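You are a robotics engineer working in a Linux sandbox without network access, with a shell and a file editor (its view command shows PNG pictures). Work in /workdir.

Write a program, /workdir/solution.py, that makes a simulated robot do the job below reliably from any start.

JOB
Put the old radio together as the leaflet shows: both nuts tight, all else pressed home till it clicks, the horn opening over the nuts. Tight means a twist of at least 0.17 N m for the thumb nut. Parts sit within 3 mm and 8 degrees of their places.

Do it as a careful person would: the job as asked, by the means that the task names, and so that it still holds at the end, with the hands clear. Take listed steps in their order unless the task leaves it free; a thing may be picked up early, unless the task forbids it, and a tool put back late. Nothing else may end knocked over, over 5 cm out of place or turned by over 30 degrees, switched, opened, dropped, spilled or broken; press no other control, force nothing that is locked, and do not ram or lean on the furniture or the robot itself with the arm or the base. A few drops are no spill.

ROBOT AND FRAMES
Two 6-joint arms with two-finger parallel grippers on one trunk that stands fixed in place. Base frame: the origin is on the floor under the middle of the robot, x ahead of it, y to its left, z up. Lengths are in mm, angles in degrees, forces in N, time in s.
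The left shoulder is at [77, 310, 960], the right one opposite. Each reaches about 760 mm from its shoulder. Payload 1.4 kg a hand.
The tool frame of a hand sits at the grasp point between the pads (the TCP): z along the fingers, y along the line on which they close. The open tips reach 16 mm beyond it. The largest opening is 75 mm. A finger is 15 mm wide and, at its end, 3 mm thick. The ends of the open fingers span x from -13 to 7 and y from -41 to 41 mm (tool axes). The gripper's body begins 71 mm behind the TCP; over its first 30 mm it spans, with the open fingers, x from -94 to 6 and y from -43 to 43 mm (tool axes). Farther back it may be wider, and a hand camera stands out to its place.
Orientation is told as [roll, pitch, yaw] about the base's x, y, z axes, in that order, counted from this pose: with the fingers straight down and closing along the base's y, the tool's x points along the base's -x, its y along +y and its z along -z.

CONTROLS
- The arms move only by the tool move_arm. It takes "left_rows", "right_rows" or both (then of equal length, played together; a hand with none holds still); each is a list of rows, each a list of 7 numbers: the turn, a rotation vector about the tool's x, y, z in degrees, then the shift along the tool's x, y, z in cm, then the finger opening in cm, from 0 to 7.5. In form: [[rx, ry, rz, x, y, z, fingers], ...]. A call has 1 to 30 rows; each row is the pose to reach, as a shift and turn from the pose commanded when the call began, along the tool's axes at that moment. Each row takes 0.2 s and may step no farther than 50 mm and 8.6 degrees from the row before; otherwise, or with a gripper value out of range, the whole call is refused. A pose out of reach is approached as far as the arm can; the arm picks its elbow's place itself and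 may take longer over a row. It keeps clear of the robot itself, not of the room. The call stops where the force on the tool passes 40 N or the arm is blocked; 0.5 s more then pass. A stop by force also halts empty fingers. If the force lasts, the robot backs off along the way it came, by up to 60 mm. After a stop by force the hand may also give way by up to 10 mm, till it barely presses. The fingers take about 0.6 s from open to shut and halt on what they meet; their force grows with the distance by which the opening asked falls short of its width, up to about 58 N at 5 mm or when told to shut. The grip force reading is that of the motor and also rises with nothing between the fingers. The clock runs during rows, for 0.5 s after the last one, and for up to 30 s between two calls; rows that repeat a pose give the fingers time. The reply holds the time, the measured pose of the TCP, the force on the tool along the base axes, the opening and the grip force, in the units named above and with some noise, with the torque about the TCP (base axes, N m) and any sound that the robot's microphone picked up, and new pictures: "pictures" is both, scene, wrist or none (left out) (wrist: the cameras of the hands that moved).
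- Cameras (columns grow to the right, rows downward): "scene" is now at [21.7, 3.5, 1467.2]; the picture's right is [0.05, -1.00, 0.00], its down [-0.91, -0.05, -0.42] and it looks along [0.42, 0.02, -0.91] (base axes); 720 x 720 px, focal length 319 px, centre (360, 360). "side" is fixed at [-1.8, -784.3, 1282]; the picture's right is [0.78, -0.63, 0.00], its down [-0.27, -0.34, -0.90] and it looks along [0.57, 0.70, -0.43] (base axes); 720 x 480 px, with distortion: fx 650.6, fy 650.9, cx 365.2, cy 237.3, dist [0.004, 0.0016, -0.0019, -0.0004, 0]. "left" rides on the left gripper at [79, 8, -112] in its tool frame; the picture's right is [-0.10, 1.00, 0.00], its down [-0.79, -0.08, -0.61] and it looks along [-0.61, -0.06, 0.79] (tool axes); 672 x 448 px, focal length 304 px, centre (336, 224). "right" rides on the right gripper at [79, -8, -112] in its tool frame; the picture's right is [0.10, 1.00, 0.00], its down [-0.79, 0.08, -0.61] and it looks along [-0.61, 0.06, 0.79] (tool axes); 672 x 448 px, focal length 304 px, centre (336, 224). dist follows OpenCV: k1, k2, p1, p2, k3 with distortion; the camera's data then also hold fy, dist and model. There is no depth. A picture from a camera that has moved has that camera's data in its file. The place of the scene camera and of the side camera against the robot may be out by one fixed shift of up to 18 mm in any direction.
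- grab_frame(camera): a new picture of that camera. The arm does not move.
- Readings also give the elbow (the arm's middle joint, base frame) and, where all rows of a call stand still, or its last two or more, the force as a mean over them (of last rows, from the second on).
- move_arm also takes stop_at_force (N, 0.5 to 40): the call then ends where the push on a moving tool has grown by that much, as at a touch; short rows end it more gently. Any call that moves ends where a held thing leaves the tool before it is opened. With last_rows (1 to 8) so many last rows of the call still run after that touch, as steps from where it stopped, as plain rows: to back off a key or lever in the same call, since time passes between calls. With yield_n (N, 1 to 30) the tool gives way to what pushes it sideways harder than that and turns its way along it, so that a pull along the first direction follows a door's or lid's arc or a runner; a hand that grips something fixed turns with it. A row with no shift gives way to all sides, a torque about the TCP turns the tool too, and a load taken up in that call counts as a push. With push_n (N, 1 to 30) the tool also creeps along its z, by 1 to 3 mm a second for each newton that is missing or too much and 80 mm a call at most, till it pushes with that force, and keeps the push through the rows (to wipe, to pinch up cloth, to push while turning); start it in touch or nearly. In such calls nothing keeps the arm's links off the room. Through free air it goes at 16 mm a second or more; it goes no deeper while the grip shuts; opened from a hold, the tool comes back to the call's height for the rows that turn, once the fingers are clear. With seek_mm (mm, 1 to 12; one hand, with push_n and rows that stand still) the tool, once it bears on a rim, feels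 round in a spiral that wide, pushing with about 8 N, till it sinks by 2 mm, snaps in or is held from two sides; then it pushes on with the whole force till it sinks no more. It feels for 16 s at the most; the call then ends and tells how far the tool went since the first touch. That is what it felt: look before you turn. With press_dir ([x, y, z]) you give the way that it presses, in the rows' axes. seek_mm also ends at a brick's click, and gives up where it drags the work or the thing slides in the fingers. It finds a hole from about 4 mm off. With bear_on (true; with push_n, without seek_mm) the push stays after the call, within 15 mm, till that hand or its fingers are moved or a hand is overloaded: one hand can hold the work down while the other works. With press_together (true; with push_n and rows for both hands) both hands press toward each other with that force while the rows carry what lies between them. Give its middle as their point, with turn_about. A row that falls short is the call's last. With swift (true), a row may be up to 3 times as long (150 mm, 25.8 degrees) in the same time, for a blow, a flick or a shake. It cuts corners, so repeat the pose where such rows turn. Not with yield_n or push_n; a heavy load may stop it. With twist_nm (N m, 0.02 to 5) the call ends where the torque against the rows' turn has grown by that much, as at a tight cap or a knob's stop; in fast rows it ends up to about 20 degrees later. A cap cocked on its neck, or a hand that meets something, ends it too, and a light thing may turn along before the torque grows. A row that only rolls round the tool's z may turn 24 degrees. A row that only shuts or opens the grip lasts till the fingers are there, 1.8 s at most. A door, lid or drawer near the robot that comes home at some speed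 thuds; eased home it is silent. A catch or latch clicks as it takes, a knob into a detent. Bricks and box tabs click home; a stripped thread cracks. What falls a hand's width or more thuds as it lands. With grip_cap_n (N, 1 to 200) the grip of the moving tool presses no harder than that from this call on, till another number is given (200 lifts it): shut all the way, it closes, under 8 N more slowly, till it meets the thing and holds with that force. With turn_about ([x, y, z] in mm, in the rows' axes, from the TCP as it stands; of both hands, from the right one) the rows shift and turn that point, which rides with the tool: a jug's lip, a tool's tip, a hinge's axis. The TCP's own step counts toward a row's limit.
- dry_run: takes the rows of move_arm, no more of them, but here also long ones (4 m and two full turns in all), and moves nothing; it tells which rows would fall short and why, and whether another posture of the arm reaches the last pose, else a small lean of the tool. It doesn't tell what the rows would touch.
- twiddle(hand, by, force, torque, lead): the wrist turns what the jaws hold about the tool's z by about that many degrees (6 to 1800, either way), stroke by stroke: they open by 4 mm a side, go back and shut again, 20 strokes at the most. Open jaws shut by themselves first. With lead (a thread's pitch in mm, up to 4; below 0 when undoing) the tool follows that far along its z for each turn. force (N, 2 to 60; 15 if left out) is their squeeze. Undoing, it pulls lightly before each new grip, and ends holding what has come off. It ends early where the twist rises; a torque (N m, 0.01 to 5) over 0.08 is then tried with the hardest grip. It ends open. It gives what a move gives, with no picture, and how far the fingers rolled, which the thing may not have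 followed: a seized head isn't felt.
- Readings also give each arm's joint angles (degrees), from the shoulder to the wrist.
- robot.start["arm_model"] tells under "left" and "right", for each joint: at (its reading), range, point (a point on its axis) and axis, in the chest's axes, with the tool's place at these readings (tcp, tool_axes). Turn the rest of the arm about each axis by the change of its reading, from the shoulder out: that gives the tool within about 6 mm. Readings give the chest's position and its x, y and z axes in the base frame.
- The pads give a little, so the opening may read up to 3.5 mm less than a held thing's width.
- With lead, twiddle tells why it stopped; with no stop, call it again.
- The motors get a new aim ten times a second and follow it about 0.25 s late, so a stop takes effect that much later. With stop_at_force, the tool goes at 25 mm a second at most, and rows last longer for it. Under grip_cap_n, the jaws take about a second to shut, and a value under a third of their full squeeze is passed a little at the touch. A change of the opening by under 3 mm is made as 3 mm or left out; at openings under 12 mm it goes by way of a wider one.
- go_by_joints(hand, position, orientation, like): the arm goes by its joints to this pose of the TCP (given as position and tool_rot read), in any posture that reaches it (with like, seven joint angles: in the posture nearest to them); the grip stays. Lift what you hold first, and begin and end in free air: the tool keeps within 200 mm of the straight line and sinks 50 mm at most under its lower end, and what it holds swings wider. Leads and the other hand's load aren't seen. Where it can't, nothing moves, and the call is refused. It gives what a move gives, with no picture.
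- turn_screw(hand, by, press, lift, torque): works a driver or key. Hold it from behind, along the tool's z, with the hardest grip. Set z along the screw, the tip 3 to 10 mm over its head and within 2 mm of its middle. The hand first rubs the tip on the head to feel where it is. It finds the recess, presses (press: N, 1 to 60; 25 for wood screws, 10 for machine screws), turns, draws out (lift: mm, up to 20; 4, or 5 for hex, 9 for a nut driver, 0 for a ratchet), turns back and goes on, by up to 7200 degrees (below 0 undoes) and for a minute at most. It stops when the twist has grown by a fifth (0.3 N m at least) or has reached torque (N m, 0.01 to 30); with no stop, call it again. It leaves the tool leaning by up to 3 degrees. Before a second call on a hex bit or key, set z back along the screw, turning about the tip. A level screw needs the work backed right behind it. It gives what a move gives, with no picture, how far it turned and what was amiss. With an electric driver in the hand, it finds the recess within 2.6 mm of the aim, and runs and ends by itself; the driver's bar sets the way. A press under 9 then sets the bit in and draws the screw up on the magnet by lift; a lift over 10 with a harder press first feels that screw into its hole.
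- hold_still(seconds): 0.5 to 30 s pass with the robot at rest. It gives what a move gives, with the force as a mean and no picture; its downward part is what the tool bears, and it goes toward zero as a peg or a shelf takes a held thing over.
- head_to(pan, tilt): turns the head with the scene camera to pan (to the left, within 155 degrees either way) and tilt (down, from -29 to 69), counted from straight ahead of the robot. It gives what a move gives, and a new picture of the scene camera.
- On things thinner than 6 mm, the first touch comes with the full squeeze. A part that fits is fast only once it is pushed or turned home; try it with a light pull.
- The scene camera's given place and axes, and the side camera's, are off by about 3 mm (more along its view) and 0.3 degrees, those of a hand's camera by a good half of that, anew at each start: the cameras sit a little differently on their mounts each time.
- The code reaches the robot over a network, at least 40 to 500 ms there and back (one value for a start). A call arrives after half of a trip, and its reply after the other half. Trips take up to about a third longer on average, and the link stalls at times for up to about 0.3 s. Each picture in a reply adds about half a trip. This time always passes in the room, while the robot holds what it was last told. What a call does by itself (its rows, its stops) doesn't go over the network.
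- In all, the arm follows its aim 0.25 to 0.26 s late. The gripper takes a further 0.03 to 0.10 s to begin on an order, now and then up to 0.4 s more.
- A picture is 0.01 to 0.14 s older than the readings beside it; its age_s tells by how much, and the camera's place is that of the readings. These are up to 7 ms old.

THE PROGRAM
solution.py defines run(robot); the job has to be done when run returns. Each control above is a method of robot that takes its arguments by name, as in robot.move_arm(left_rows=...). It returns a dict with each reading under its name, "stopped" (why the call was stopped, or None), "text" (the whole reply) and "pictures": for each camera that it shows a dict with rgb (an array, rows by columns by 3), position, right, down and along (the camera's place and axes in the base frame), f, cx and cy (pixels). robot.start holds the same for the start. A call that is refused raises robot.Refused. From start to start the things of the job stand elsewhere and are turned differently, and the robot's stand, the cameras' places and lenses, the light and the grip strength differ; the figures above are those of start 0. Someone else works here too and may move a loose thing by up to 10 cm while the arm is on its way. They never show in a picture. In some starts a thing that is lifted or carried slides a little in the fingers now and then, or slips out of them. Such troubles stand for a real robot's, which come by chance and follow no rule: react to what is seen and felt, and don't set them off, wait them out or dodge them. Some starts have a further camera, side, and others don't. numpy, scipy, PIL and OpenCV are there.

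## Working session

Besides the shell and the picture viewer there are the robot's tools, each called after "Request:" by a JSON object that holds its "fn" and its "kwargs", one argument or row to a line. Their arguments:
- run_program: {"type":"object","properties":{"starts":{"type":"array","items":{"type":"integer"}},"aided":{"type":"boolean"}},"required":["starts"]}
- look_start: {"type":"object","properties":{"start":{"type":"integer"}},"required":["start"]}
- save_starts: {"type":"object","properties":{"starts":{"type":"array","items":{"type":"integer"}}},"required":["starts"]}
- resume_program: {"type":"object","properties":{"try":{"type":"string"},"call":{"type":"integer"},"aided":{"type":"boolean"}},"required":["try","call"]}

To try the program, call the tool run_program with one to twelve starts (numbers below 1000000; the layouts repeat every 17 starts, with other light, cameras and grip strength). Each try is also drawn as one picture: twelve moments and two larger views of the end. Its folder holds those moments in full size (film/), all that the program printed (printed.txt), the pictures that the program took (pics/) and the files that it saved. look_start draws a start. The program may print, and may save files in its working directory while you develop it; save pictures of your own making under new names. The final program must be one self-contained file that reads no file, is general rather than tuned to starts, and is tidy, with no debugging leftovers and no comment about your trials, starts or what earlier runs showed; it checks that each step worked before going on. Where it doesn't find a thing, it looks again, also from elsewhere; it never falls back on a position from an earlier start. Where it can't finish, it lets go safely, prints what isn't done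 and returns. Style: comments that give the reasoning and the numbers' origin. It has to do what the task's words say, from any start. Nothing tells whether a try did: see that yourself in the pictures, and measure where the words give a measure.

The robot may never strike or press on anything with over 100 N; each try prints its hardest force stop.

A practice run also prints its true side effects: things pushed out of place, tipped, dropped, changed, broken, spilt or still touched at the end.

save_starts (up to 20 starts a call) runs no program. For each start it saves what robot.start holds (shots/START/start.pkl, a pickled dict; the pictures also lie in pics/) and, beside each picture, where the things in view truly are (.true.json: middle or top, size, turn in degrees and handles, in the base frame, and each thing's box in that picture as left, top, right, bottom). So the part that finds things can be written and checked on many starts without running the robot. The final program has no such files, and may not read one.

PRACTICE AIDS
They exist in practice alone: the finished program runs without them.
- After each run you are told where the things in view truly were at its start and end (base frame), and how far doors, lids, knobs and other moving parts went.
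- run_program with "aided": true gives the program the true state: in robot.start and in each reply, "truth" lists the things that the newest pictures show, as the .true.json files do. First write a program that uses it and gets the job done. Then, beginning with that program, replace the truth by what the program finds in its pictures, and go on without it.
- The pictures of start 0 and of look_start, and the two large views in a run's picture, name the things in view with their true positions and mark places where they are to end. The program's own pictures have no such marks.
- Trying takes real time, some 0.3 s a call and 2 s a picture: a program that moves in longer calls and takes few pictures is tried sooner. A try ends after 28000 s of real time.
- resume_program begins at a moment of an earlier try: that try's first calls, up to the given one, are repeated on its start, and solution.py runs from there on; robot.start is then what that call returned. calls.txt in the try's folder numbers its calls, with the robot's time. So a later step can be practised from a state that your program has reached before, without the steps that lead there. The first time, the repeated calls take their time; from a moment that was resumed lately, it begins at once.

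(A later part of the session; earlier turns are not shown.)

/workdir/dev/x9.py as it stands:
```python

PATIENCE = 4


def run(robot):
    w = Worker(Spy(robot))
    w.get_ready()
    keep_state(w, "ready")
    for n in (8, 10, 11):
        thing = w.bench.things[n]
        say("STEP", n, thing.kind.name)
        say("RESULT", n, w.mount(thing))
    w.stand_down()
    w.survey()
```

```bash
cd /workdir && cat src/g_work.py
```

```text
# ---------------------------------------------------------------------------------------------
# The work.
# ---------------------------------------------------------------------------------------------

# A part finds its hole from a good mm off, and the cameras aim about as well. So it is tried at
# the points of a honeycomb round the aim, the nearest first.
SPOTS = np.vstack([(0, 0)] + [
    radius * carry(turn(Z, first + np.array([0, 180, 60, 240, 120, 300])), X)[:, :2]
    for radius, first in ((1.7, 0), (2.9, 30), (3.4, 0))])
# It hovers this far over the rim and is sent this far past it.
HOVER, PLUNGE = 3, 8.5
# A nut bites 6.5 mm above its seat and goes down by 1 mm a turn. It needs 0.17 N m, and the
# wrist's friction may add some tenths to the reading.
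THREAD, TIGHT = 6.5, 0.45
# A part is given up after so many setbacks.
PATIENCE = 7
# A picture that shows nothing of use may leave a fit without data, which is a setback as well.
TROUBLES = (Setback, ValueError, IndexError, cv2.error)


class Worker:
    def __init__(self, robot):
        self.robot, self.bench = robot, Bench()
        self.arms = [Arm(robot, "left"), Arm(robot, "right")]
        self.planner, self.posts = Planner(self.bench, self.arms), []

    # ----- Getting ready

    def get_ready(self):
        for arm in self.arms:
            # The hands start high above the table and only draw farther off.
            arm.travel(np.linspace(arm.q, arm.parked, 30))
        for pan, tilt in [(0, 56), (0, 45), (15, 62), (-15, 62)]:
            picture = self.robot.head_to(pan=pan, tilt=tilt)["pictures"]["scene"]
            if self.bench.first_sight(picture):
                break
        else:
            raise Setback("the cabinet is not to be seen")
        self.bench.survey(picture)
        TRACE("survey", self.bench, picture)
        for arm in self.arms:
            self.calibrate(arm)

    def viewpoints(self, arm, centre, nearest, farthest, aside=0, askance=0, count=3000):
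        """Joint angles, well clear of everything, at which the hand's camera looks at `centre`.

        aside:   how many mm to the left or right of it they may look instead.
        askance: how many degrees to a side of the picture it may show.
        Gives also by how many degrees each line of sight slants.
        """
        yaw, tilt, lean, aside, askance, far = self.planner.random.uniform(
            (-130, -70, -35, -aside, -askance, nearest), (130, 40, 35, aside, askance, farthest),
            (count, 6)).T
        tools = turn(Z, yaw) @ turn(Y, tilt) @ turn(X, lean) @ FINGERS_DOWN
        # Off the picture's middle, by 18 degrees or to one side, the fingers do not hide it.
        sight = carry(tools @ turn(Y, -20 - 0.6 * np.abs(askance)) @ turn(X, askance), Z)
        tools[:, :3, 3] = (centre + np.outer(aside, Y) - sight * far[:, None]
                           - carry(tools, arm.mount[:3, 3]))
        q, slant = arm.joints(tools), angle(sight, -Z)
        some = (arm.slack(q) > 8) & (slant < 60 + np.abs(askance) / 3)
        centres, radii = arm.balls(q[some], 75)
        some[some] = self.bench.clearance(centres, radii + 20) > 20
        return q[some], slant[some]

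    def calibrate(self, arm):
        """Finds the joints' offsets and the camera's seat from views of the cabinet."""
        bench, sightings = self.bench, []
        views = self.viewpoints(arm, bench.cabinet[:3, 3], 220, 340, 80)[0]
        # The task's figures: joints up to 6 degrees off, the head camera up to 18 mm, a hand's
        # camera about 2 mm and 0.2 degrees. Play and sag blur each view by 0.15 degrees, 0.7 mm.
        spread, start = np.repeat([3.0, 12, 2, 0.2], (6, 3, 3, 3)), arm.errors.copy()
        blur = np.diag(np.repeat([0.15, 0.7], 3) ** 2)

        def miss(errors, q, camera):
            off = inv(arm.camera(q, errors)) @ camera
            return np.concatenate([turn_of(off), off[..., :3, 3]], -1)

        def misses(errors):
            return np.concatenate([(errors - start) / spread] + [
                root @ miss(errors, q, camera) for q, camera, root in sightings])

        unsure = np.diag(spread ** 2)
        for _ in range(min(16, len(views))):
            slopes = np.stack([miss(arm.errors + 0.1 * step, views, arm.camera(views)) / 0.1
                               for step in np.eye(15)], -1)
            doubts = slopes @ unsure @ np.swapaxes(slopes, 1, 2)
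            # The view that tells the most is next, if it is not far to go.
            k = np.argmax(np.linalg.slogdet(doubts + blur)[1] - np.abs(views - arm.q).max(1) / 60)
            goal, views = views[k], np.delete(views, k, 0)
            degrees = np.clip(2 * np.sqrt(np.diag(doubts[k])[:3].max()), 0.6, 4.5)
            try:
                self.go(arm, goal, spare=5 * degrees)
            except Setback:
                continue
            view = bench.look(arm)
            T, found, weight = bench.find_cabinet(view, arm, degrees)
            TRACE("calibration", view, CABINET, T, found, degrees)
            if found > 0.62:
                root = np.linalg.inv(np.linalg.cholesky(np.linalg.inv(weight) + blur))
                sightings.append((arm.q, bench.cabinet @ inv(T) @ view.T, root))
                solution = least_squares(misses, arm.errors, loss="soft_l1", f_scale=2)
                arm.errors, unsure = solution.x, np.linalg.inv(solution.jac.T @ solution.jac)
                TRACE("errors", arm, solution.fun[15:])
            if len(sightings) == 7:
                return
        if len(sightings) < 4:
            raise Setback(f"the {arm.name} hand's camera does not find the cabinet")

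    # ----- Moving

    def go(self, arm, goal, spare=0):
        """Takes the arm through free air to these joint angles, with the other out of the way."""
        if not self.planner.other(arm).held:
            self.park(self.planner.other(arm))
        if arm.slack(goal) < -3:
            raise Setback("it is out of reach")
        if not arm.travel(self.planner.route(arm, goal, spare)):
            raise Setback("the arm was stopped on its way")

    def park(self, arm):
        if not arm.away and not arm.travel(self.planner.route(arm, arm.parked)):
            raise Setback("the arm was stopped on its way back")

    @staticmethod
    def edge_along(arm, way):
        """Shifts the hand by `way`, or by as much of it as is within reach."""
        path = arm.joints(line(arm.tool(), shift(way) @ arm.tool(), 4))
        some = np.logical_and.accumulate(arm.slack(path) > min(-3, arm.slack(arm.q) - 1))
        if some.any():
            arm.travel(path[some], 0.4)

    # ----- Finding

    def survey(self, afresh=False):
        for arm in self.arms:
            self.park(arm)
        for thing in self.bench.things * afresh:
            thing.T = thing.known = None
        picture = self.robot.grab_frame(camera="scene")["pictures"]["scene"]
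        self.bench.survey(picture)
        TRACE("survey", self.bench, picture)

    def look_at(self, point, far, slant=0, thing=None):
        """A view of a point from about so far off and so aslant, by the hand better placed for it."""
        best, marks = (np.inf, None, None), point + grid((-8, 8), (-8, 8), [3])
        for arm in self.arms:
            views, slants = self.viewpoints(arm, point, far - 20, far + 30)
            costs = (np.abs(slants - slant) / 12 + np.abs(views - arm.q).max(1) / 50
                     - arm.side * point[1] / 200)
            if thing and len(views):
                costs += 4 * self.bench.hidden(marks, arm.camera(views)[:, :3, 3], thing).mean(1)
            if len(views) and costs.min() < best[0]:
                best = (costs.min(), arm, views[costs.argmin()])
        _, arm, goal = best
        if arm is None:
            raise Setback("no hand's camera gets a view of it")
        self.go(arm, goal)
        return arm, self.bench.look(arm)

    def inspect(self, thing):
        """Takes a close look at a thing and its neighbours. Tells whether it is really there."""
        shape, neighbours = thing.kind.shape, self.bench.neighbours(thing, 45)
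        # From straight above brass glares, a tall thing hides its foot and a fallen one does not
        # show which side is up.
        steep = shape.high[2] * thing.T[2, 2] < 70 and thing.lost is None
        for slant in (22, 45) if steep else (45, 22):
            arm, view = self.look_at(thing.middle, 195 + 1.2 * shape.radius, slant, thing)
            for other in neighbours:
                self.bench.find_loose(view, arm, other, False)
            if self.bench.find_loose(view, arm, thing, True):
                for other in neighbours:
                    if other.T is not other.known and clash(shape, thing.T, other.kind.shape, other.T):
                        other.T = None
                return True
        return False

    def suspects(self, thing, just_laid):
        """Poses in which a thing may lie, the likeliest first. It looks about as more are wanted."""
        bench = self.bench
        if just_laid:
            yield thing.T
        for _ in range(3):
            self.survey()
            poses = [T for T in (thing.T, thing.known) if T is not None]
            if thing.lost is not None:
                poses += [shift(point) @ thing.kind.rests[0] for point in bench.news]
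                poses.sort(key=lambda T: np.linalg.norm(T[:3, 3] - thing.lost))
            yield from poses[:4]
        # The hands' cameras see behind what the head's cannot.
        points = bench.cabinet[:2, 3] + grid((40, -160), (0, 300, -300))
        for x, y in points if thing.lost is None else [thing.lost[:2], *points]:
            try:
                view = self.look_at(np.array([x, y, bench.table]), 330)[1]
            except Setback:
                continue
            thing.T = None
            bench.find_things(view, [thing])
            if thing.T is not None:
                yield thing.T

    def locate(self, thing, just_laid):
        """Makes sure where a thing lies now: someone may have moved it, or it may have fallen."""
        thing.mistakes = []
        for T in self.suspects(thing, just_laid):
            if all(np.linalg.norm(carry(T, thing.kind.shape.middle) - point) > 15 for point in thing.mistakes):
                thing.T = T
                if self.inspect(thing):
                    return
                thing.mistakes.append(thing.middle)
                thing.T, thing.known = None, None if thing.known is T else thing.known
        raise Setback("it is not to be found")

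    # ----- Taking and laying down

    def grasp(self, move):
        bench, arm, thing, kind = self.bench, move.arm, move.thing, move.thing.kind
        width, grip, place = kind.widths[move.grip], kind.grips[move.grip], thing.place
        thing.T, thing.known, thing.place, arm.gap = move.start, move.start, None, width + ROOM
        self.go(arm, arm.joints(move.start @ grip @ shift(-STAND_OFF * Z)))
        view = bench.look(arm)
        cabinet = None if place is None else bench.find_socket(view, arm, place[:3, 3])
        if cabinet is not None:
            thing.T = cabinet @ inv(bench.cabinet) @ move.start
        elif not bench.confirm(view, arm, thing):
            raise Setback("it is not where it was")
        aim = thing.T @ grip
        TRACE("take", thing, inv(move.start @ grip) @ aim)
        # The joints' play swallows small corrections, so a poor arrival is made again from 12 mm.
        for back in (0.6 * STAND_OFF, 12):
            ran = arm.straight(aim @ shift(-back * Z), aim)
            off = inv(arm.tool()) @ aim
            TRACE("at grip", thing, off)
            # In free air the soft wrist ends up within 0.8 degrees of its aim.
            miss, free = np.linalg.norm(off[:3, 3] * (1, 0.5, 1)), np.linalg.norm(turn_of(off)) < 1.3
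            if not (ran and free) or miss < 1.5:
                break
        if not (ran and free) or miss > 3.5:
            raise Setback("the fingers met something")
        arm.fingers(0)
        TRACE("gripped", arm, thing, width)
        if not -5 < arm.opening - width < 4.5:
            arm.fingers(width + ROOM)
            raise Setback("the fingers did not close on it as they should")
        # The pads bring it to their middle and square to them; the rest of the miss remains.
        arm.anchor = arm.grip = shift(off[:3, 3] * (1, 0, 1)) @ turn(Y, turn_of(off)[1]) @ inv(grip)
        arm.held, arm.taken = thing, (thing.T, arm.tool())
        thing.T = thing.known = None

    def lift(self, arm):
        self.edge_along(arm, LIFT * Z)
        self.check_hold(arm)

    def check_hold(self, arm):
        """Looks how the part sits in the hand. Gives the view."""
        if not arm.loaded:
            raise Setback("it slipped out of the fingers")
        view = self.bench.look(arm)
        self.bench.find_held(view, arm)
        return view

    def lay_down(self, arm, end, planned):
        """Lays the held part at `end`. `planned` is the tool's pose for that if it has not slid."""
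        bench, thing = self.bench, arm.held
        self.go(arm, arm.joints(shift(LIFT * Z) @ planned))
        self.check_hold(arm)
        level, tool = bench.level(carry(end, thing.kind.shape.middle)), end @ inv(arm.grip)
        q = arm.joints(tool)
        if arm.slack(q) < -2 or bench.clearance(*arm.balls(q, arm.opening + ROOM)) < -2:
            # It has slid too far for that, and is let go of where it first touches.
            lowest = carry(planned @ arm.grip, thing.kind.shape.points)[:, 2].min()
            tool = shift(max(level - lowest, -2) * Z) @ planned
        # The table's height is known to some 1.5 mm. The joints' friction may once pass for a touch.
        for _ in range(2):
            if arm.straight(shift(-1.5 * Z) @ tool, speed=0.25, free=False, stop_at_force=14):
                break
        TRACE("laid", arm, arm.part @ inv(end), arm.command - arm.q)
        self.let_go(arm, ROOM)
        thing.T = thing.known = end
        if any(angle(end[2, :3], rest[2, :3]) < 10 for rest in thing.kind.rests[:thing.kind.usual]):
            thing.lost = None
        self.edge_along(arm, -STAND_OFF * arm.tool()[:3, 2])

    @staticmethod
    def let_go(arm, room):
        arm.fingers(arm.opening + 2 + room)
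        arm.held = None

    def recover(self):
        """After a setback: lays down what is held, and draws the hands off."""
        for arm in self.arms:
            if arm.loaded:
                self.lift(arm)
                self.lay_down(arm, *(self.planner.resting_place(arm) or arm.taken))
                continue
            if arm.held:
                arm.held.lost = arm.part[:3, 3]
            if arm.gap == 0:
                self.let_go(arm, RELEASE)
            if self.bench.clearance(*arm.balls(arm.q, arm.opening)) < 15:
                self.edge_along(arm, -STAND_OFF * arm.tool()[:3, 2])

    # ----- Fitting

    @staticmethod
    def dip(arm, seat, rim, spot, depth):
        """Brings the held part over its seat, `spot` beside it, and lowers it past the rim."""
< truncated lines 309-351 >
...+ 60 / (1 + np.minimum(angle(eyes[:, None] - at, eyes - at), 60)))
        pair = list(np.unravel_index(pairs.argmin(), pairs.shape))
        TRACE("posts", len(views), pairs.min(), (eyes - at)[pair].tolist(), clear[pair].mean(1), whole[pair])
        return list(views[pair])

    def sight(self, arm, place, touching=False):
        """The poses of the held part's seat and of that part, as a camera sees them together."""
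        bench, other = self.bench, self.planner.other(arm)
        if not arm.loaded:
            raise Setback("it slipped out of the fingers")
        if arm.held.kind is not HORN:
            view = bench.look(arm) if touching else self.check_hold(arm)
            cabinet = bench.find_socket(view, arm, place[:3, 3])
            if cabinet is None:
                raise Setback("its place is not to be seen")
            return cabinet @ place, arm.part
        # The horn's bell hides plug and socket from the hand that holds it.
        socket, views = carry(bench.cabinet, (*place[:2, 3], 0)), []
        self.posts, other.gap = self.posts[::-1] or self.watch_posts(arm, socket), 75
        for post in self.posts:
            if np.abs(other.q - post).max() > 2:
                self.go(other, post)
            view = bench.look(other)
            view.hide_balls(*arm.balls(arm.q, arm.opening))
            cabinet = bench.find_socket(bench.without(view, arm), other, place[:3, 3])
            if cabinet is None:
                raise Setback("its place is not to be seen")
            view = bench.without(view, other, HORN.shape, shift(socket + 5 * Z - HORN.shape.middle))
            view.T = bench.cabinet @ inv(cabinet) @ view.T
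            views.append(view)
        part = bench.find_horn(views, arm)
        if part is None:
            raise Setback("its plug is not to be seen")
        return bench.cabinet @ place, part

    def line_up(self, arm, place, rim):
        """Brings the held part just over its place. Gives that place as the hand sees it."""
        for _ in range(4):
            seat, part = self.sight(arm, place)
            arm.grip = inv(arm.tool()) @ part
            if arm.held.kind.round:
                # Only its axis matters, so the hand need not turn about that.
                seat = pose(swing(part[:3, 2], seat[:3, 2])[:3, :3] @ part[:3, :3], seat[:3, 3])
            elif arm.held.kind is HORN:
                # Its plug is round, and 2 of the 8 degrees allowed spare the arm 10 mm of reach.
                seat = seat @ turn(Z, np.clip(turn_of(inv(seat) @ part)[2], -2, 2))
            miss = inv(shift((rim + HOVER) * Z) @ seat) @ part
            TRACE("line up", arm, miss, inv(self.bench.cabinet @ place) @ seat)
            q = arm.joints(shift(np.outer((0, rim), Z)) @ seat @ inv(arm.grip))
            if self.bench.clearance(*arm.balls(q, arm.opening)).min() < -4:
                raise Setback("it sits so in the fingers that they would hit the radio")
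            if np.linalg.norm(miss[:3, 3] * (1, 1, 0.5)) < 3.5 and np.linalg.norm(turn_of(miss)) < 2:
                break
            self.dip(arm, seat, rim, (0, 0), 0)
        return seat

    def depth(self, arm, place, rim):
        """How far past the rim a camera sees the held part; 0 if it has gone down beside it."""
        seat, part = self.sight(arm, place, touching=True)
        arm.grip, (*aside, height) = inv(arm.tool()) @ part, (part - seat)[:3, 3]
        TRACE("seen", (part - seat)[:3, 3] - rim * Z)
        return (rim - height) * (np.linalg.norm(aside) < 4.5 and height > -4.5)

    def plug_in(self, arm, place, rim):
        """Gets the held part into its hole or onto its pins and presses. Tells if it is home."""
        # On the rim a part seems up to 2.6 mm low, and a valve meets its springs 3 to 5 mm down.
        # The link has no click to vouch for it, but drops all of its 11 mm.
        least = 6.5 if arm.held.kind is LINK else 2.9
        for spot in SPOTS:
            # A miss may shift it in the fingers, so it is lined up anew each time.
            seat = self.line_up(arm, place, rim)
            TRACE("lined up", self, arm, seat, np.any(spot))
            self.dip(arm, seat, rim, spot, PLUNGE)
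            TRACE("dip", arm, seat, rim, spot)
            arm.bear(pose(seat[:3, :3], [*arm.part[:2, 3], max(seat[2, 3], arm.part[2, 3] - 5)]), 2.5)
            TRACE("light", arm, seat, rim, spot)
            # Even on the rim the readings sink by 2 to 5 mm as the arm gives, so a camera decides.
            if self.depth(arm, place, rim) > least:
                if self.press_home(arm, pose(seat[:3, :3], [*arm.part[:2, 3], seat[2, 3]])):
                    return True
                if self.depth(arm, place, rim) > least:
                    return False
            self.dip(arm, seat, rim, (0, 0), 0)
        raise Setback("it did not find its hole")

    @staticmethod
    def press_home(arm, seat):
        """Pushes harder and harder till it clicks; the task names 6 to 30 N. Tells if it is home."""
        aim, upright, clicks = seat, seat @ inv(arm.grip), arm.held.kind is not LINK
        for force in range(5, 36 if clicks else 6, 2):
            if "snap" in arm.heard or not arm.bear(aim, force):
                break
            TRACE("push", arm, seat, force)
            # It clicks only if it stands within 2 or 3 degrees of upright. So the hand gives way
            # to the couple on it, and makes up for drifting sideways as the wrist winds up.
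            seat = turn(arm.couple(force), 1, seat[:3, 3]) @ seat
            drift = (arm.strained - upright)[:3, 3] * (1, 1, 0)
            aim = pose(seat[:3, :3], aim[:3, 3] - 0.7 * drift)
        for force in (3, 0):
            arm.bear(seat, force)
        TRACE("push", arm, seat, 0)
        return not clicks or "snap" in arm.heard

    def stroke(self, arm, thing, nut, grip):
        """The tool's poses, degree by degree, that turn a nut as far clockwise as there is room."""
        tools = nut @ turn(Z, -np.arange(181)) @ grip
        q = arm.joints(tools[::5])
        free = (arm.slack(q) > -1) & (self.bench.clearance(*arm.balls(q, 25), thing) > -1)
        # Whole eighths of a turn, so that the fingers meet its flats again.
        span = 5 * (np.argmin(np.r_[free, False]) - 1) // 45 * 45
        if span < 45:
            raise Setback("the hand has no room to turn it")
        return tools[:span + 1]

    def start_nut(self, arm, place, rim):
        """Sets the held nut on its stud and turns it till the thread has taken it."""
        for spot in SPOTS[:9]:
            seat = self.line_up(arm, place, rim)
            TRACE("lined up", self, arm, seat, np.any(spot))
            self.dip(arm, seat, rim, spot, 3)
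            nut = pose(seat[:3, :3], arm.part[:3, 3])
            tools = self.stroke(arm, arm.held, nut, inv(arm.grip))
            arm.bear(nut, 4.5)
            TRACE("push", arm, seat, 4.5)
            path = arm.paced(arm.joints(tools), 0.9)
            for rows in np.array_split(path, 2):
                arm.aim = rows[-1]
                arm.play(arm.wound(rows, -4.5 * Z))
            TRACE("push", arm, seat, "turned", len(tools))
            # A nut that has bitten follows a pull of 6 mm by some 2 mm, as the arm gives.
            before = arm.tool()
            arm.straight(shift(6 * Z) @ before, free=False)
            TRACE("push", arm, seat, "pulled", (arm.tool() - before)[2, 3])
            if (arm.tool() - before)[2, 3] < 3.8:
                arm.straight(before, free=False)
                return len(tools)
            arm.travel(arm.joints(shift(7 * Z) @ tools[::-1]), 0.9)
        raise Setback("it does not take to its thread")

    @staticmethod
    def wring(arm, tools, slow):
        """Turns a nut along a stroke, the first `slow` degrees step by step.

        Gives how far it went and whether it is tight.
        """
        path, at = arm.joints(tools), 0
        while at < len(path) - 1:
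            if at < slow:
                at = min(at + 3, len(path) - 1)
                arm.follow(path[[at, at]], free=False)
            elif arm.travel(path[at:], free=False, twist_nm=0.15):
                at = len(path) - 1
            else:
                at = max(at, np.linalg.norm(turn_of(inv(tools) @ arm.tool()), axis=1).argmin())
                slow = at + 15
            TRACE("wring", at, arm, arm.torque, arm.reply[arm.name + "_ft_force"], arm.reply[arm.name + "_grasp_force"], arm.heard)
            if arm.torque[2] > TIGHT:
                return at, True
        return at, False

    def tighten(self, move):
        """Runs a nut down its stud, stroke by stroke, till two grips in a row find it tight."""
        bench, arm, thing = self.bench, move.arm, move.thing
        place, grip, width = inv(bench.cabinet) @ move.end, NUT.grips[move.grip], NUT.widths[move.grip]
        arm.gap, phase, tight = width + RELEASE + 2, 0, 0
        self.go(arm, arm.joints(shift(LIFT * Z) @ move.end @ grip))
        for k in range(70):
            if k % 3 == 0 or phase:
                cabinet = bench.find_socket(bench.look(arm), arm, place[:3, 3])
                if cabinet is None:
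                    raise Setback("its stud is not to be seen")
            nut = shift(max(THREAD - thing.turned / 360, 0) * Z) @ cabinet @ place
            tools = self.stroke(arm, thing, nut, grip)
            arm.straight(shift(14 * Z) @ tools[phase], tools[phase], speed=0.4)
            arm.fingers(0)
            TRACE("regrip", k, arm, inv(bench.cabinet) @ cabinet, arm.reply[arm.name + "_ft_force"])
            gripped, empty = abs(arm.opening - width) < 4, arm.opening < 4
            went, felt = self.wring(arm, tools[phase:], 15 * bool(tight)) if gripped else (0, False)
            thing.turned, phase = thing.turned + went, (phase + went) % 45
            tight = felt * (1 + (tight and went < 20))
            arm.fingers(width + RELEASE + 2)
            self.edge_along(arm, 14 * Z)
            TRACE("nut", self, arm, thing, tight)
            if not gripped:
                thing.place = None if empty else thing.place
                raise Setback("the fingers did not close on it as they should")
            if tight == 2:
                return
            back = shift(14 * Z) @ tools[:np.linalg.norm(turn_of(inv(tools) @ arm.tool()), axis=1).argmin() + 1]
            arm.travel(arm.joints(back[::-1]), 2.2, swift=True)
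        raise Setback("it does not get tight")

    def fit_in(self, move, seated):
        """Sets the held part in its place, unless it is `seated` there already, and lets go."""
        bench, arm, thing = self.bench, move.arm, move.thing
        place, rim = inv(bench.cabinet) @ move.end, DEPTHS[bench.things.index(thing)]
        arm.heard, self.posts = "", []
        if not seated:
            self.lift(arm)
            self.go(arm, arm.joints(shift((rim + 14) * Z) @ move.end @ thing.kind.grips[move.grip]))
        if thing.kind is NUT:
            thing.turned, home = self.start_nut(arm, place, rim), True
        else:
            home = self.press_home(arm, arm.taken[0]) if seated else self.plug_in(arm, place, rim)
        self.let_go(arm, RELEASE)
        thing.lost, thing.place = None, place
        self.edge_along(arm, 30 * (Z if thing.kind is NUT else -arm.tool()[:3, 2]))
        if not home:
            # Another grip may press it home. If that has failed too, it is taken out once more.
            if seated:
                thing.T, thing.known, thing.place = move.end, move.end, None
            raise Setback("it did not click")
        TRACE("fitted", self, arm, thing)

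    def choose(self, thing, shunned):
        """The next move: of the thing itself, or of a neighbour that lies in its way."""
        if thing.place is not None:
            return self.planner.seated_move(thing, shunned[thing.kind])
        for other in self.planner.hindrances(thing):
            move = self.planner.next_move(other, shunned[other.kind], thing)
            if move:
                return move
        move = self.planner.next_move(thing, shunned[thing.kind])
        if move is None:
            # What seems to be in the way may be a mistake.
            self.survey(afresh=True)
            raise Setback("no hand can take it as it lies")
        return move

    def mount(self, thing):
        """Gets one part from wherever it lies into its place. Tells whether that worked."""
        shunned, setbacks = {kind: np.zeros((2, len(kind.grips))) for kind in PARTS}, 0
        just_laid = False
        for _ in range(20):
            move = None
            try:
                self.recover()
                seated = thing.place is not None
                if not seated:
                    self.locate(thing, just_laid)
                move, just_laid = self.choose(thing, shunned), False
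                if seated and thing.kind is NUT:
                    self.tighten(move)
                    return True
                self.grasp(move)
                if not move.final:
                    self.lift(move.arm)
                    self.lay_down(move.arm, move.end, move.end @ move.thing.kind.grips[move.grip])
                    just_laid = True
                    continue
                self.fit_in(move, seated)
                if thing.kind is not NUT:
                    return True
            except TROUBLES as setback:
                print(f"{thing.kind.name}: {setback}")
                TRACE("SETBACK", setback)
                setbacks, just_laid = setbacks + (1 if move else 3), False
                if setbacks > PATIENCE:
                    break
                if move:
                    # The next try is to differ from this one.
                    grips = move.thing.kind.grips
                    off = inv(grips[move.grip]) @ grips
                    unlike = np.linalg.norm(off[:, :3, 3], axis=1) / 20 + np.linalg.norm(turn_of(off), axis=1) / 25
                    shunned[move.thing.kind][self.arms.index(move.arm)] += 1.5 * np.exp(-unlike)
        return False

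    def stand_down(self):
        """Leaves both hands empty and clear of the table."""
        for _ in range(3):
            try:
                self.recover()
                for arm in self.arms:
                    self.park(arm)
                return
            except TROUBLES as setback:
                print(f"drawing back: {setback}")
                TRACE("SETBACK", setback)


def run(robot):
    worker, done = Worker(robot), 0
    try:
        worker.get_ready()
    except Setback as setback:
        print(setback)
    else:
        # The leaflet's order is kept, so a part that fails ends the work.
        while done < len(PARTS) and worker.mount(worker.bench.things[done]):
            done += 1
    if worker.bench.cabinet is not None:
        worker.stand_down()
    left = ", ".join(kind.name for kind in PARTS[done:])
    print(f"Not fitted: {left}." if left else "The radio is put together.")
```

```bash
cd /workdir && dev/build.sh dev/x9.py && sed -n 305,355p src/g_work.py && cat src/d_arm.py
```

```text
2666 solution.py

    @staticmethod
    def dip(arm, seat, rim, spot, depth):
        """Brings the held part over its seat, `spot` beside it, and lowers it past the rim."""
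        part, wrist = arm.part, arm.links(arm.q)[1]
        ahead = unit((seat[:3, 3] - wrist[:3, 3]) * (1, 1, 0))
        # A part that misses is swept ahead as the wrist folds, so it starts a little short.
        over = shift((spot[0] - 0.5) * ahead + spot[1] * np.cross(Z, ahead) + (rim + HOVER) * Z) @ seat
        # The swing joint has 2 mm of backlash, so it always comes in from the same side.
        aside = shift(3 * unit(np.cross(Z, seat[:3, 3] - arm.base))) @ over
        raised = shift(max(over[2, 3] - part[2, 3], 0) * Z) @ part
        poses = [line(part, raised, 3), line(raised, aside, 3, 2), [aside], line(aside, over, 1.5), [over]]
        if depth:
            poses += [line(over, shift(-(HOVER + depth) * Z) @ over, 2)]
        path = arm.reaching(np.concatenate(poses) @ inv(arm.grip))
        if not arm.follow(np.vstack([path, path[-1]]), free=not depth):
            raise Setback("the hand was stopped over the seat")

    def watch_posts(self, arm, at):
        """Two poses of the other arm from which its camera sees the held horn's plug and `at`."""
        bench, other = self.bench, self.planner.other(arm)
        views = self.viewpoints(other, at + 15 * Z, 200, 360, askance=40, count=40000)[0]
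        views = views[self.planner.apart(other, *other.balls(views, 75)) > 40][:400]
        if len(views) < 2:
            raise Setback("the other hand gets no view of its place")
        other.fingers(75)
        cameras, view = other.camera(views), bench.look(other)
        eyes, free = cameras[:, :3, 3], cv2.erode(view.free, np.ones((21, 21)))

        def shown(points):
            """Which of these points would lie in each picture, and not behind its own fingers."""
            pixels = view.project(carry(view.T @ inv(cameras), points))[0]
            return view.at(free, pixels.reshape(-1, 2)).reshape(len(views), -1) > 0

        # Lines of sight to the near half of the socket's rim and to the plug above it.
        toward = unit((eyes - at) * (1, 1, 0))
        marks = np.stack([at + 27 * carry(turn(Z, degrees), toward) + height * Z
                          for degrees in (-80, 0, 80) for height in (4, 25, 45)], 1)
        clear = shown(marks) & ~bench.hidden(marks, eyes)
        clear &= self.planner.apart(other, sight_lines(marks, eyes), 0) > 1
        # The neck and the bell's rim tell how it leans.
        whole = shown(carry(arm.part, HORN.shape.hoops[::3, :3])).mean(1) + shown(carry(arm.part, HORN.shape.creases[::9, :3])).mean(1)
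        costs = (6 * (~clear).mean(1) + 1.5 * (2 - whole) + np.linalg.norm(eyes - at, axis=1) / 150
                 + np.abs(angle(eyes - at, Z) - 55) / 25)
        # Depth comes from the angle between the two.
        pairs = (costs[:, None] + costs + np.abs(views[:, None] - views).max(2) / 100
                 + 60 / (1 + np.minimum(angle(eyes[:, None] - at, eyes - at), 60)))
        pair = list(np.unravel_index(pairs.argmin(), pairs.shape))
        TRACE("posts", len(views), pairs.min(), (eyes - at)[pair].tolist(), clear[pair].mean(1), whole[pair])
        return list(views[pair])



# ---------------------------------------------------------------------------------------------
# The arms. Joints: swing, shoulder, elbow, wrist pitch, wrist yaw, roll. The lengths and
# ranges are those of robot.start["arm_model"].
# ---------------------------------------------------------------------------------------------

UPPER_ARM, FOREARM, WRIST, HAND = 264.0, np.array([245.0, 0, 60]), 74.0, np.array([44, 0, 166.3])
FINGERS_DOWN = np.diag([-1.0, 1, -1, 1])
STRETCHED = np.degrees(np.arctan2(FOREARM[2], FOREARM[0]))
# Besides the ranges: the elbow grows sluggish within 12 degrees of straight, and near a wrist
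# yaw of 90 the pitch and the roll fall into one line.
JOINTS_LOW = np.array([-100, -86, STRETCHED + 12, -88, -78, -118])
JOINTS_HIGH = np.array([100, 116, 170, 88, 78, 118])
# How far each joint's friction lets the command stand off before it follows, in degrees.
JOINT_PLAY = np.array([0.05, 0.18, 0.18, 0.2, 0.24, 0.18])
# The joints as springs, in N m per degree: the turn of the command that a measured push takes.
STIFFNESS = np.radians([290, 290, 280, 10.5, 10.5, 10.5])


class Setback(Exception):
    """A step went wrong in a way that another try may mend."""


def about(axis, degrees):
    """turn() for one of the three axes, quick on large stacks."""
    i, j = (axis + 1) % 3, (axis + 2) % 3
    T = np.zeros(np.shape(degrees) + (4, 4))
    T[..., axis, axis] = T[..., 3, 3] = 1
    T[..., i, i] = T[..., j, j] = np.cos(np.radians(degrees))
    T[..., j, i] = np.sin(np.radians(degrees))
    T[..., i, j] = -T[..., j, i]
    return T


def finger_section(z):
    """A finger is a wedge: its extent along the tool's x, and its thickness, at this z."""
    return -1 - 0.85 * (16 - z), 7.0, np.interp(z, [-49, -18, 16], [25, 6, 3])


def hand_balls():
    """Balls that fill the shut hand and its camera: x, y, z in the tool's frame, the radius,
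    and the share of the opening by which each moves along y."""
    balls = []
    for z in (14.5, 11, 7, 2, -4, -11, -18, -27, -38, -50, -62):
        back, front, thick = finger_section(z)
        r = thick / 2
        for x in spaced(back + r, front - r, max(4, (16 - z) / 3)):
            balls += [(x, side * r, z, r, side / 2) for side in (-1, 1)]
    balls += [(-88, side * 12, -64, 12, side / 2) for side in (-1, 1)]
    balls += [(x, y, -83, 19, 0) for x, y in grid((-76, -54, -32, -10), (-25, 0, 25))]
    balls += [(x, y, z, 9, 0) for x, y, z in grid((-87, 1), (-36, 36), (-72, -94))]
    balls += [(-44, 0, -120, 38, 0), (-44, 0, -166, 50, 0), (10, 0, -130, 14, 0),
              (35, 0, -128, 14, 0), (60, 0, -125, 16, 0), (85, 0, -120, 29, 0)]
    return np.array(balls, float)


HAND_BALLS = hand_balls()


def hand_at(gap):
    return HAND_BALLS[:, :3] + np.multiply.outer(gap, np.outer(HAND_BALLS[:, 4], Y))


def hand_hulls(gap):
    """Convex pieces, in the tool's frame, of what the hand hides from its own camera."""
    def section(z, side):
        back, front, thick = finger_section(z)
        return grid((back, front), side * (gap / 2 + np.array([0, thick])), [z])

    return [grid((-94, 8), (-45, 45), (-66, -110))] + [
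        np.vstack([section(z, side) for z in zs])
        for side in (-1, 1) for zs in ((16, -18), (-18, -49, -71))]


class Arm:
    """One arm. Joint angles are as the motors read them; tool poses are the calibrated ones."""

    def __init__(self, robot, name):
        self.robot, self.name, self.side = robot, name, 1 if name == "left" else -1
        self.base = np.array([60, 300 * self.side, 960.0])
        self.parked = np.array([55 * self.side, 0, 90, 80, 0, 0.0])
        self.reply, self.gap = robot.start, 75.0
        # The joint angles last aimed at, and the command that was given for them.
        self.aim = self.command = self.q
        # Where the camera is meant to sit, from the task's figures.
        s = self.side
        axes = np.array([[-0.098 * s, 0.9952, 0], [-0.7868, -0.0773 * s, -0.6124],
                         [-0.6094, -0.0603 * s, 0.7906]]).T
        self.mount = rigid(pose(axes, (79, 7.7 * s, -112.3)))
        # Calibrated: joint offsets (6), the base's shift, the camera's shift and its turn.
        self.errors = np.zeros(15)
        # The table's colour in this camera; the thing in the hand, its pose in the tool as it was
        # taken or has slid to, and that pose as last seen.
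        self.wood = self.held = self.anchor = self.grip = None
        # The poses of part and tool when it was taken, and the sounds since they were last asked.
        self.taken, self.heard = None, ""

    def links(self, q, errors=None):
        """The frames of the elbow, the wrist's pitch joint and the tool."""
        errors = self.errors if errors is None else errors
        q = np.moveaxis(q + errors[:6], -1, 0)
        elbow = (shift(self.base + errors[6:9]) @ about(2, q[0]) @ shift(20 * X) @ about(1, q[1])
                 @ shift(UPPER_ARM * Z) @ about(1, q[2] - 90))
        wrist = elbow @ shift(FOREARM) @ about(1, q[3] - 90)
        return elbow, wrist, (wrist @ shift(-WRIST * Z) @ about(0, q[4]) @ FINGERS_DOWN
                              @ about(2, q[5]) @ shift(HAND))

    def tool(self, q=None, errors=None):
        return self.links(self.q if q is None else q, errors)[2]

    def camera(self, q, errors=None):
        errors = self.errors if errors is None else errors
        return self.tool(q, errors) @ shift(errors[9:12]) @ self.mount @ turn(errors[12:])

    def joints(self, T, errors=None):
        """The joint angles for tool poses; the elbow comes out near 0 for those out of reach."""
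        errors = self.errors if errors is None else errors
        centre, x, z = carry(T, -HAND) - self.base - errors[6:9], T[..., :3, 0], T[..., :3, 2]
        swung = np.arctan2(centre[..., 1], centre[..., 0])
        out = np.stack([np.cos(swung), np.sin(swung), 0 * swung], -1)
        left = np.cross(Z, out)
        yaw = (z * left).sum(-1)
        along = unit(z - left * yaw[..., None])
        ahead = (along * out).sum(-1)
        r, h = (centre * out).sum(-1) - 20 - WRIST * ahead, centre[..., 2] - WRIST * along[..., 2]
        fore = np.linalg.norm(FOREARM)
        cos = (r * r + h * h - UPPER_ARM ** 2 - fore ** 2) / (2 * UPPER_ARM * fore)
        bend = np.arccos(np.clip(cos, -1, 1))
        shoulder = np.arctan2(r, h) - np.arctan2(fore * np.sin(bend), UPPER_ARM + fore * np.cos(bend))
        elbow = bend + np.radians(STRETCHED)
        pitch = np.arctan2(-along[..., 2], ahead) - shoulder - elbow + np.pi / 2
        x0 = np.cross(left, along)
        roll = np.arctan2((x * np.cross(z, x0)).sum(-1), (x * x0).sum(-1))
        return np.degrees(np.stack([swung, shoulder, elbow * (cos < 1), pitch,
                                    np.arcsin(np.clip(yaw, -1, 1)), roll], -1)) - errors[:6]

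    def slack(self, q):
        """Degrees left to the nearest end of a range, as the joint reads and as it stands."""
        off = self.errors[:6]
        return np.minimum(q + np.minimum(off, 0) - JOINTS_LOW,
                          JOINTS_HIGH - q - np.maximum(off, 0)).min(-1)

    def balls(self, q, gap, loaded=False):
        """Centres and radii of balls round hand, wrist, forearm and, if loaded, the held part."""
        elbow, wrist, tool = self.links(q)
        groups = [(carry(tool, hand_at(gap)), HAND_BALLS[:, 3]),
                  (carry(wrist, [(0, 0, 0), (45, 0, -30), (50, 0, -74)]), [55, 38, 38]),
                  (carry(elbow, [(110, 0, 60), (175, 0, 60)]), [48, 48])]
        if loaded:
            points = carry(self.grip, self.held.kind.shape.sparse)
            groups.append((carry(tool, points), np.ones(len(points))))
        return np.concatenate([g[0] for g in groups], -2), np.concatenate([g[1] for g in groups])

    @property
    def q(self):
        """The joints' readings, by way of the tool's pose, which is given more finely."""
        rot = Rotation.from_euler("xyz", self.reply[self.name + "_tool_rot"], degrees=True)
        read = pose(rot.as_matrix(), self.reply[self.name + "_position"]) @ FINGERS_DOWN
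        return self.joints(read, np.zeros(15))

    @property
    def opening(self):
        return self.reply[self.name + "_finger_gap"]

    @property
    def torque(self):
        return np.array(self.reply[self.name + "_wrist_torque"])

    @property
    def away(self):
        return np.abs(self.q - self.parked).max() < 3

    @property
    def part(self):
        """The held part's pose."""
        return self.tool() @ self.grip

    @property
    def loaded(self):
        """No grip is narrower than 11 mm, and the pads give by 3.5 mm at most."""
        return self.held is not None and self.opening > 6

    def play(self, commands, gaps=None, **options):
        """Gives the joints these commands, a row each. Tells whether the call ran through."""
        read = self.tool(np.vstack([self.command, commands]), np.zeros(15))
        moves = inv(read[0]) @ read[1:]
        gaps = np.clip(np.broadcast_to(self.gap if gaps is None else gaps, len(moves)), 0, 75)
        rows = np.c_[turn_of(moves), moves[:, :3, 3] / 10, gaps / 10]
        try:
            self.reply = self.robot.move_arm(**{self.name + "_rows": rows.tolist()}, **options)
        except self.robot.Refused as refusal:
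            self.aim = self.q
            raise Setback(f"a move was refused ({refusal})")
        self.gap, self.command = gaps[-1], commands[-1]
        self.heard += str(self.reply.get("heard", ""))
        # A stop, or a row out of reach, makes the measured pose the commanded one.
        if self.reply["stopped"] or "is now the measured" in self.reply["text"]:
            self.aim = self.command = self.q
        return not self.reply["stopped"]

    def led(self, path):
        """The commands that take the joints along a path: each leads its joint by its play."""
        lead, leads = np.clip(self.command - self.aim, -JOINT_PLAY, JOINT_PLAY), []
        for step in np.diff(np.vstack([self.aim, path]), axis=0):
            lead = np.clip(lead + 6 * step, -JOINT_PLAY, JOINT_PLAY)
            leads.append(lead)
        return path + leads

    def follow(self, path, free=True, **options):
        """Goes through these joint angles, a row each; `free` if it ends touching nothing."""
        # After a push the command may be more than a row away from where the joints stand.
        rows = int(self.effort(np.array([self.command, path[0]]))[0]) + 1
        path = np.vstack([np.linspace(self.command, path[0], rows + 1)[1:], path[1:]])
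        for first in range(0, len(path), 30):
            some = path[first:first + 30]
            commands, self.aim = self.led(some), some[-1]
            if not self.play(commands, **options):
                return False
        if free:
            # What is still missing is sag. Booking the command as if it had been meant for where
            # the arm has got to makes up for that from here on.
            self.aim, self.command = self.q, self.command + self.q - self.aim
        return True

    def effort(self, path):
        """Each step in rows. One may take 50 mm and 8.6 degrees, less some room for the lead."""
        tools = self.tool(path)
        return np.max([np.linalg.norm(np.diff(tools[:, :3, 3], axis=0), axis=1) / 44,
                       np.linalg.norm(turn_of(inv(tools[:-1]) @ tools[1:]), axis=1) / 7.2,
                       np.abs(np.diff(path, axis=0)).max(1) / 8], 0)

    def paced(self, path, speed):
        """Rows along a closely sampled path that ease in and out, at a share of the top speed."""
        done = np.r_[0, np.cumsum(self.effort(path) / speed + 1e-9)]
        steps = np.r_[0.5, np.ones(max(0, int(np.ceil(done[-1] - 1.3)))), 0.6, 0.2, 0]
        marks = np.cumsum(steps) / steps.sum() * done[-1]
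        return np.array([np.interp(marks, done, column) for column in path.T]).T

    def travel(self, path, speed=1.0, **options):
        return self.follow(self.paced(np.vstack([self.command, path]), speed), **options)

    def reaching(self, tools):
        """The joint angles for a row of tool poses that starts nearby."""
        path = self.joints(tools)
        # The soft ends of the ranges lie some degrees inside the real ones.
        if self.slack(path).min() < min(-3, self.slack(self.q) - 1):
            raise Setback("the way is out of reach")
        return path

    def straight(self, *poses, speed=0.3, **options):
        ends = (self.tool(),) + poses
        tools = np.concatenate([line(A, B, 4, 2) for A, B in zip(ends, poses)])
        return self.travel(self.reaching(tools), speed, **options)

    def wound(self, q, force, point=(0, 0, 0)):
        """The command that pushes with this force (N, a vector) while the joints stand at q.

        A plain move downward would fold the soft wrist and shove the part sideways. So each joint
        is wound up by just the torque that the force, through `point` of the tool, asks of it.
        """
        tools = self.tool(q[..., None, :] + np.vstack([np.zeros(6), 0.01 * np.eye(6)]))
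        work = (carry(tools, point) * force[..., None, :]).sum(-1) / 1000
        return q + (work[..., 1:] - work[..., :1]) / np.radians(0.01) / STIFFNESS

    @property
    def thrust(self):
        """The way to push: down, or toward the horn's plug, as the horn would swivel otherwise."""
        return unit(self.part[:3, 3] - self.tool()[:3, 3]) if self.held.kind is HORN else -Z

    def bear(self, T, force):
        """Aims the held part at the pose T nearby and pushes it down."""
        self.aim = self.joints(T @ inv(self.grip))
        wound = np.clip(self.wound(self.aim, force * self.thrust, self.grip[:3, 3]),
                        JOINTS_LOW - (0, 0, 8, 0, 0, 0), JOINTS_HIGH)
        return self.play(self.paced(np.linspace(self.command, wound, 10), 0.5))

    @property
    def strained(self):
        """The tool's pose under a push: the gears give by 7 % of the lag, which no reading shows."""
        return self.tool(self.q - 0.07 * (self.command - self.q))

    def couple(self, force):
        """The torque on the held part beyond that of this push. Readings are good to 0.15 N m."""
        lever = (self.part[:3, 3] - self.tool()[:3, 3]) / 1000
        torque = self.torque + np.cross(lever, force * self.thrust)
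        return torque - np.clip(torque, -0.15, 0.15)

    def fingers(self, gap, **options):
        self.play(np.tile(self.command, (2, 1)), gap, **options)

    def picture(self):
        return self.robot.grab_frame(camera=self.name)["pictures"][self.name]
```

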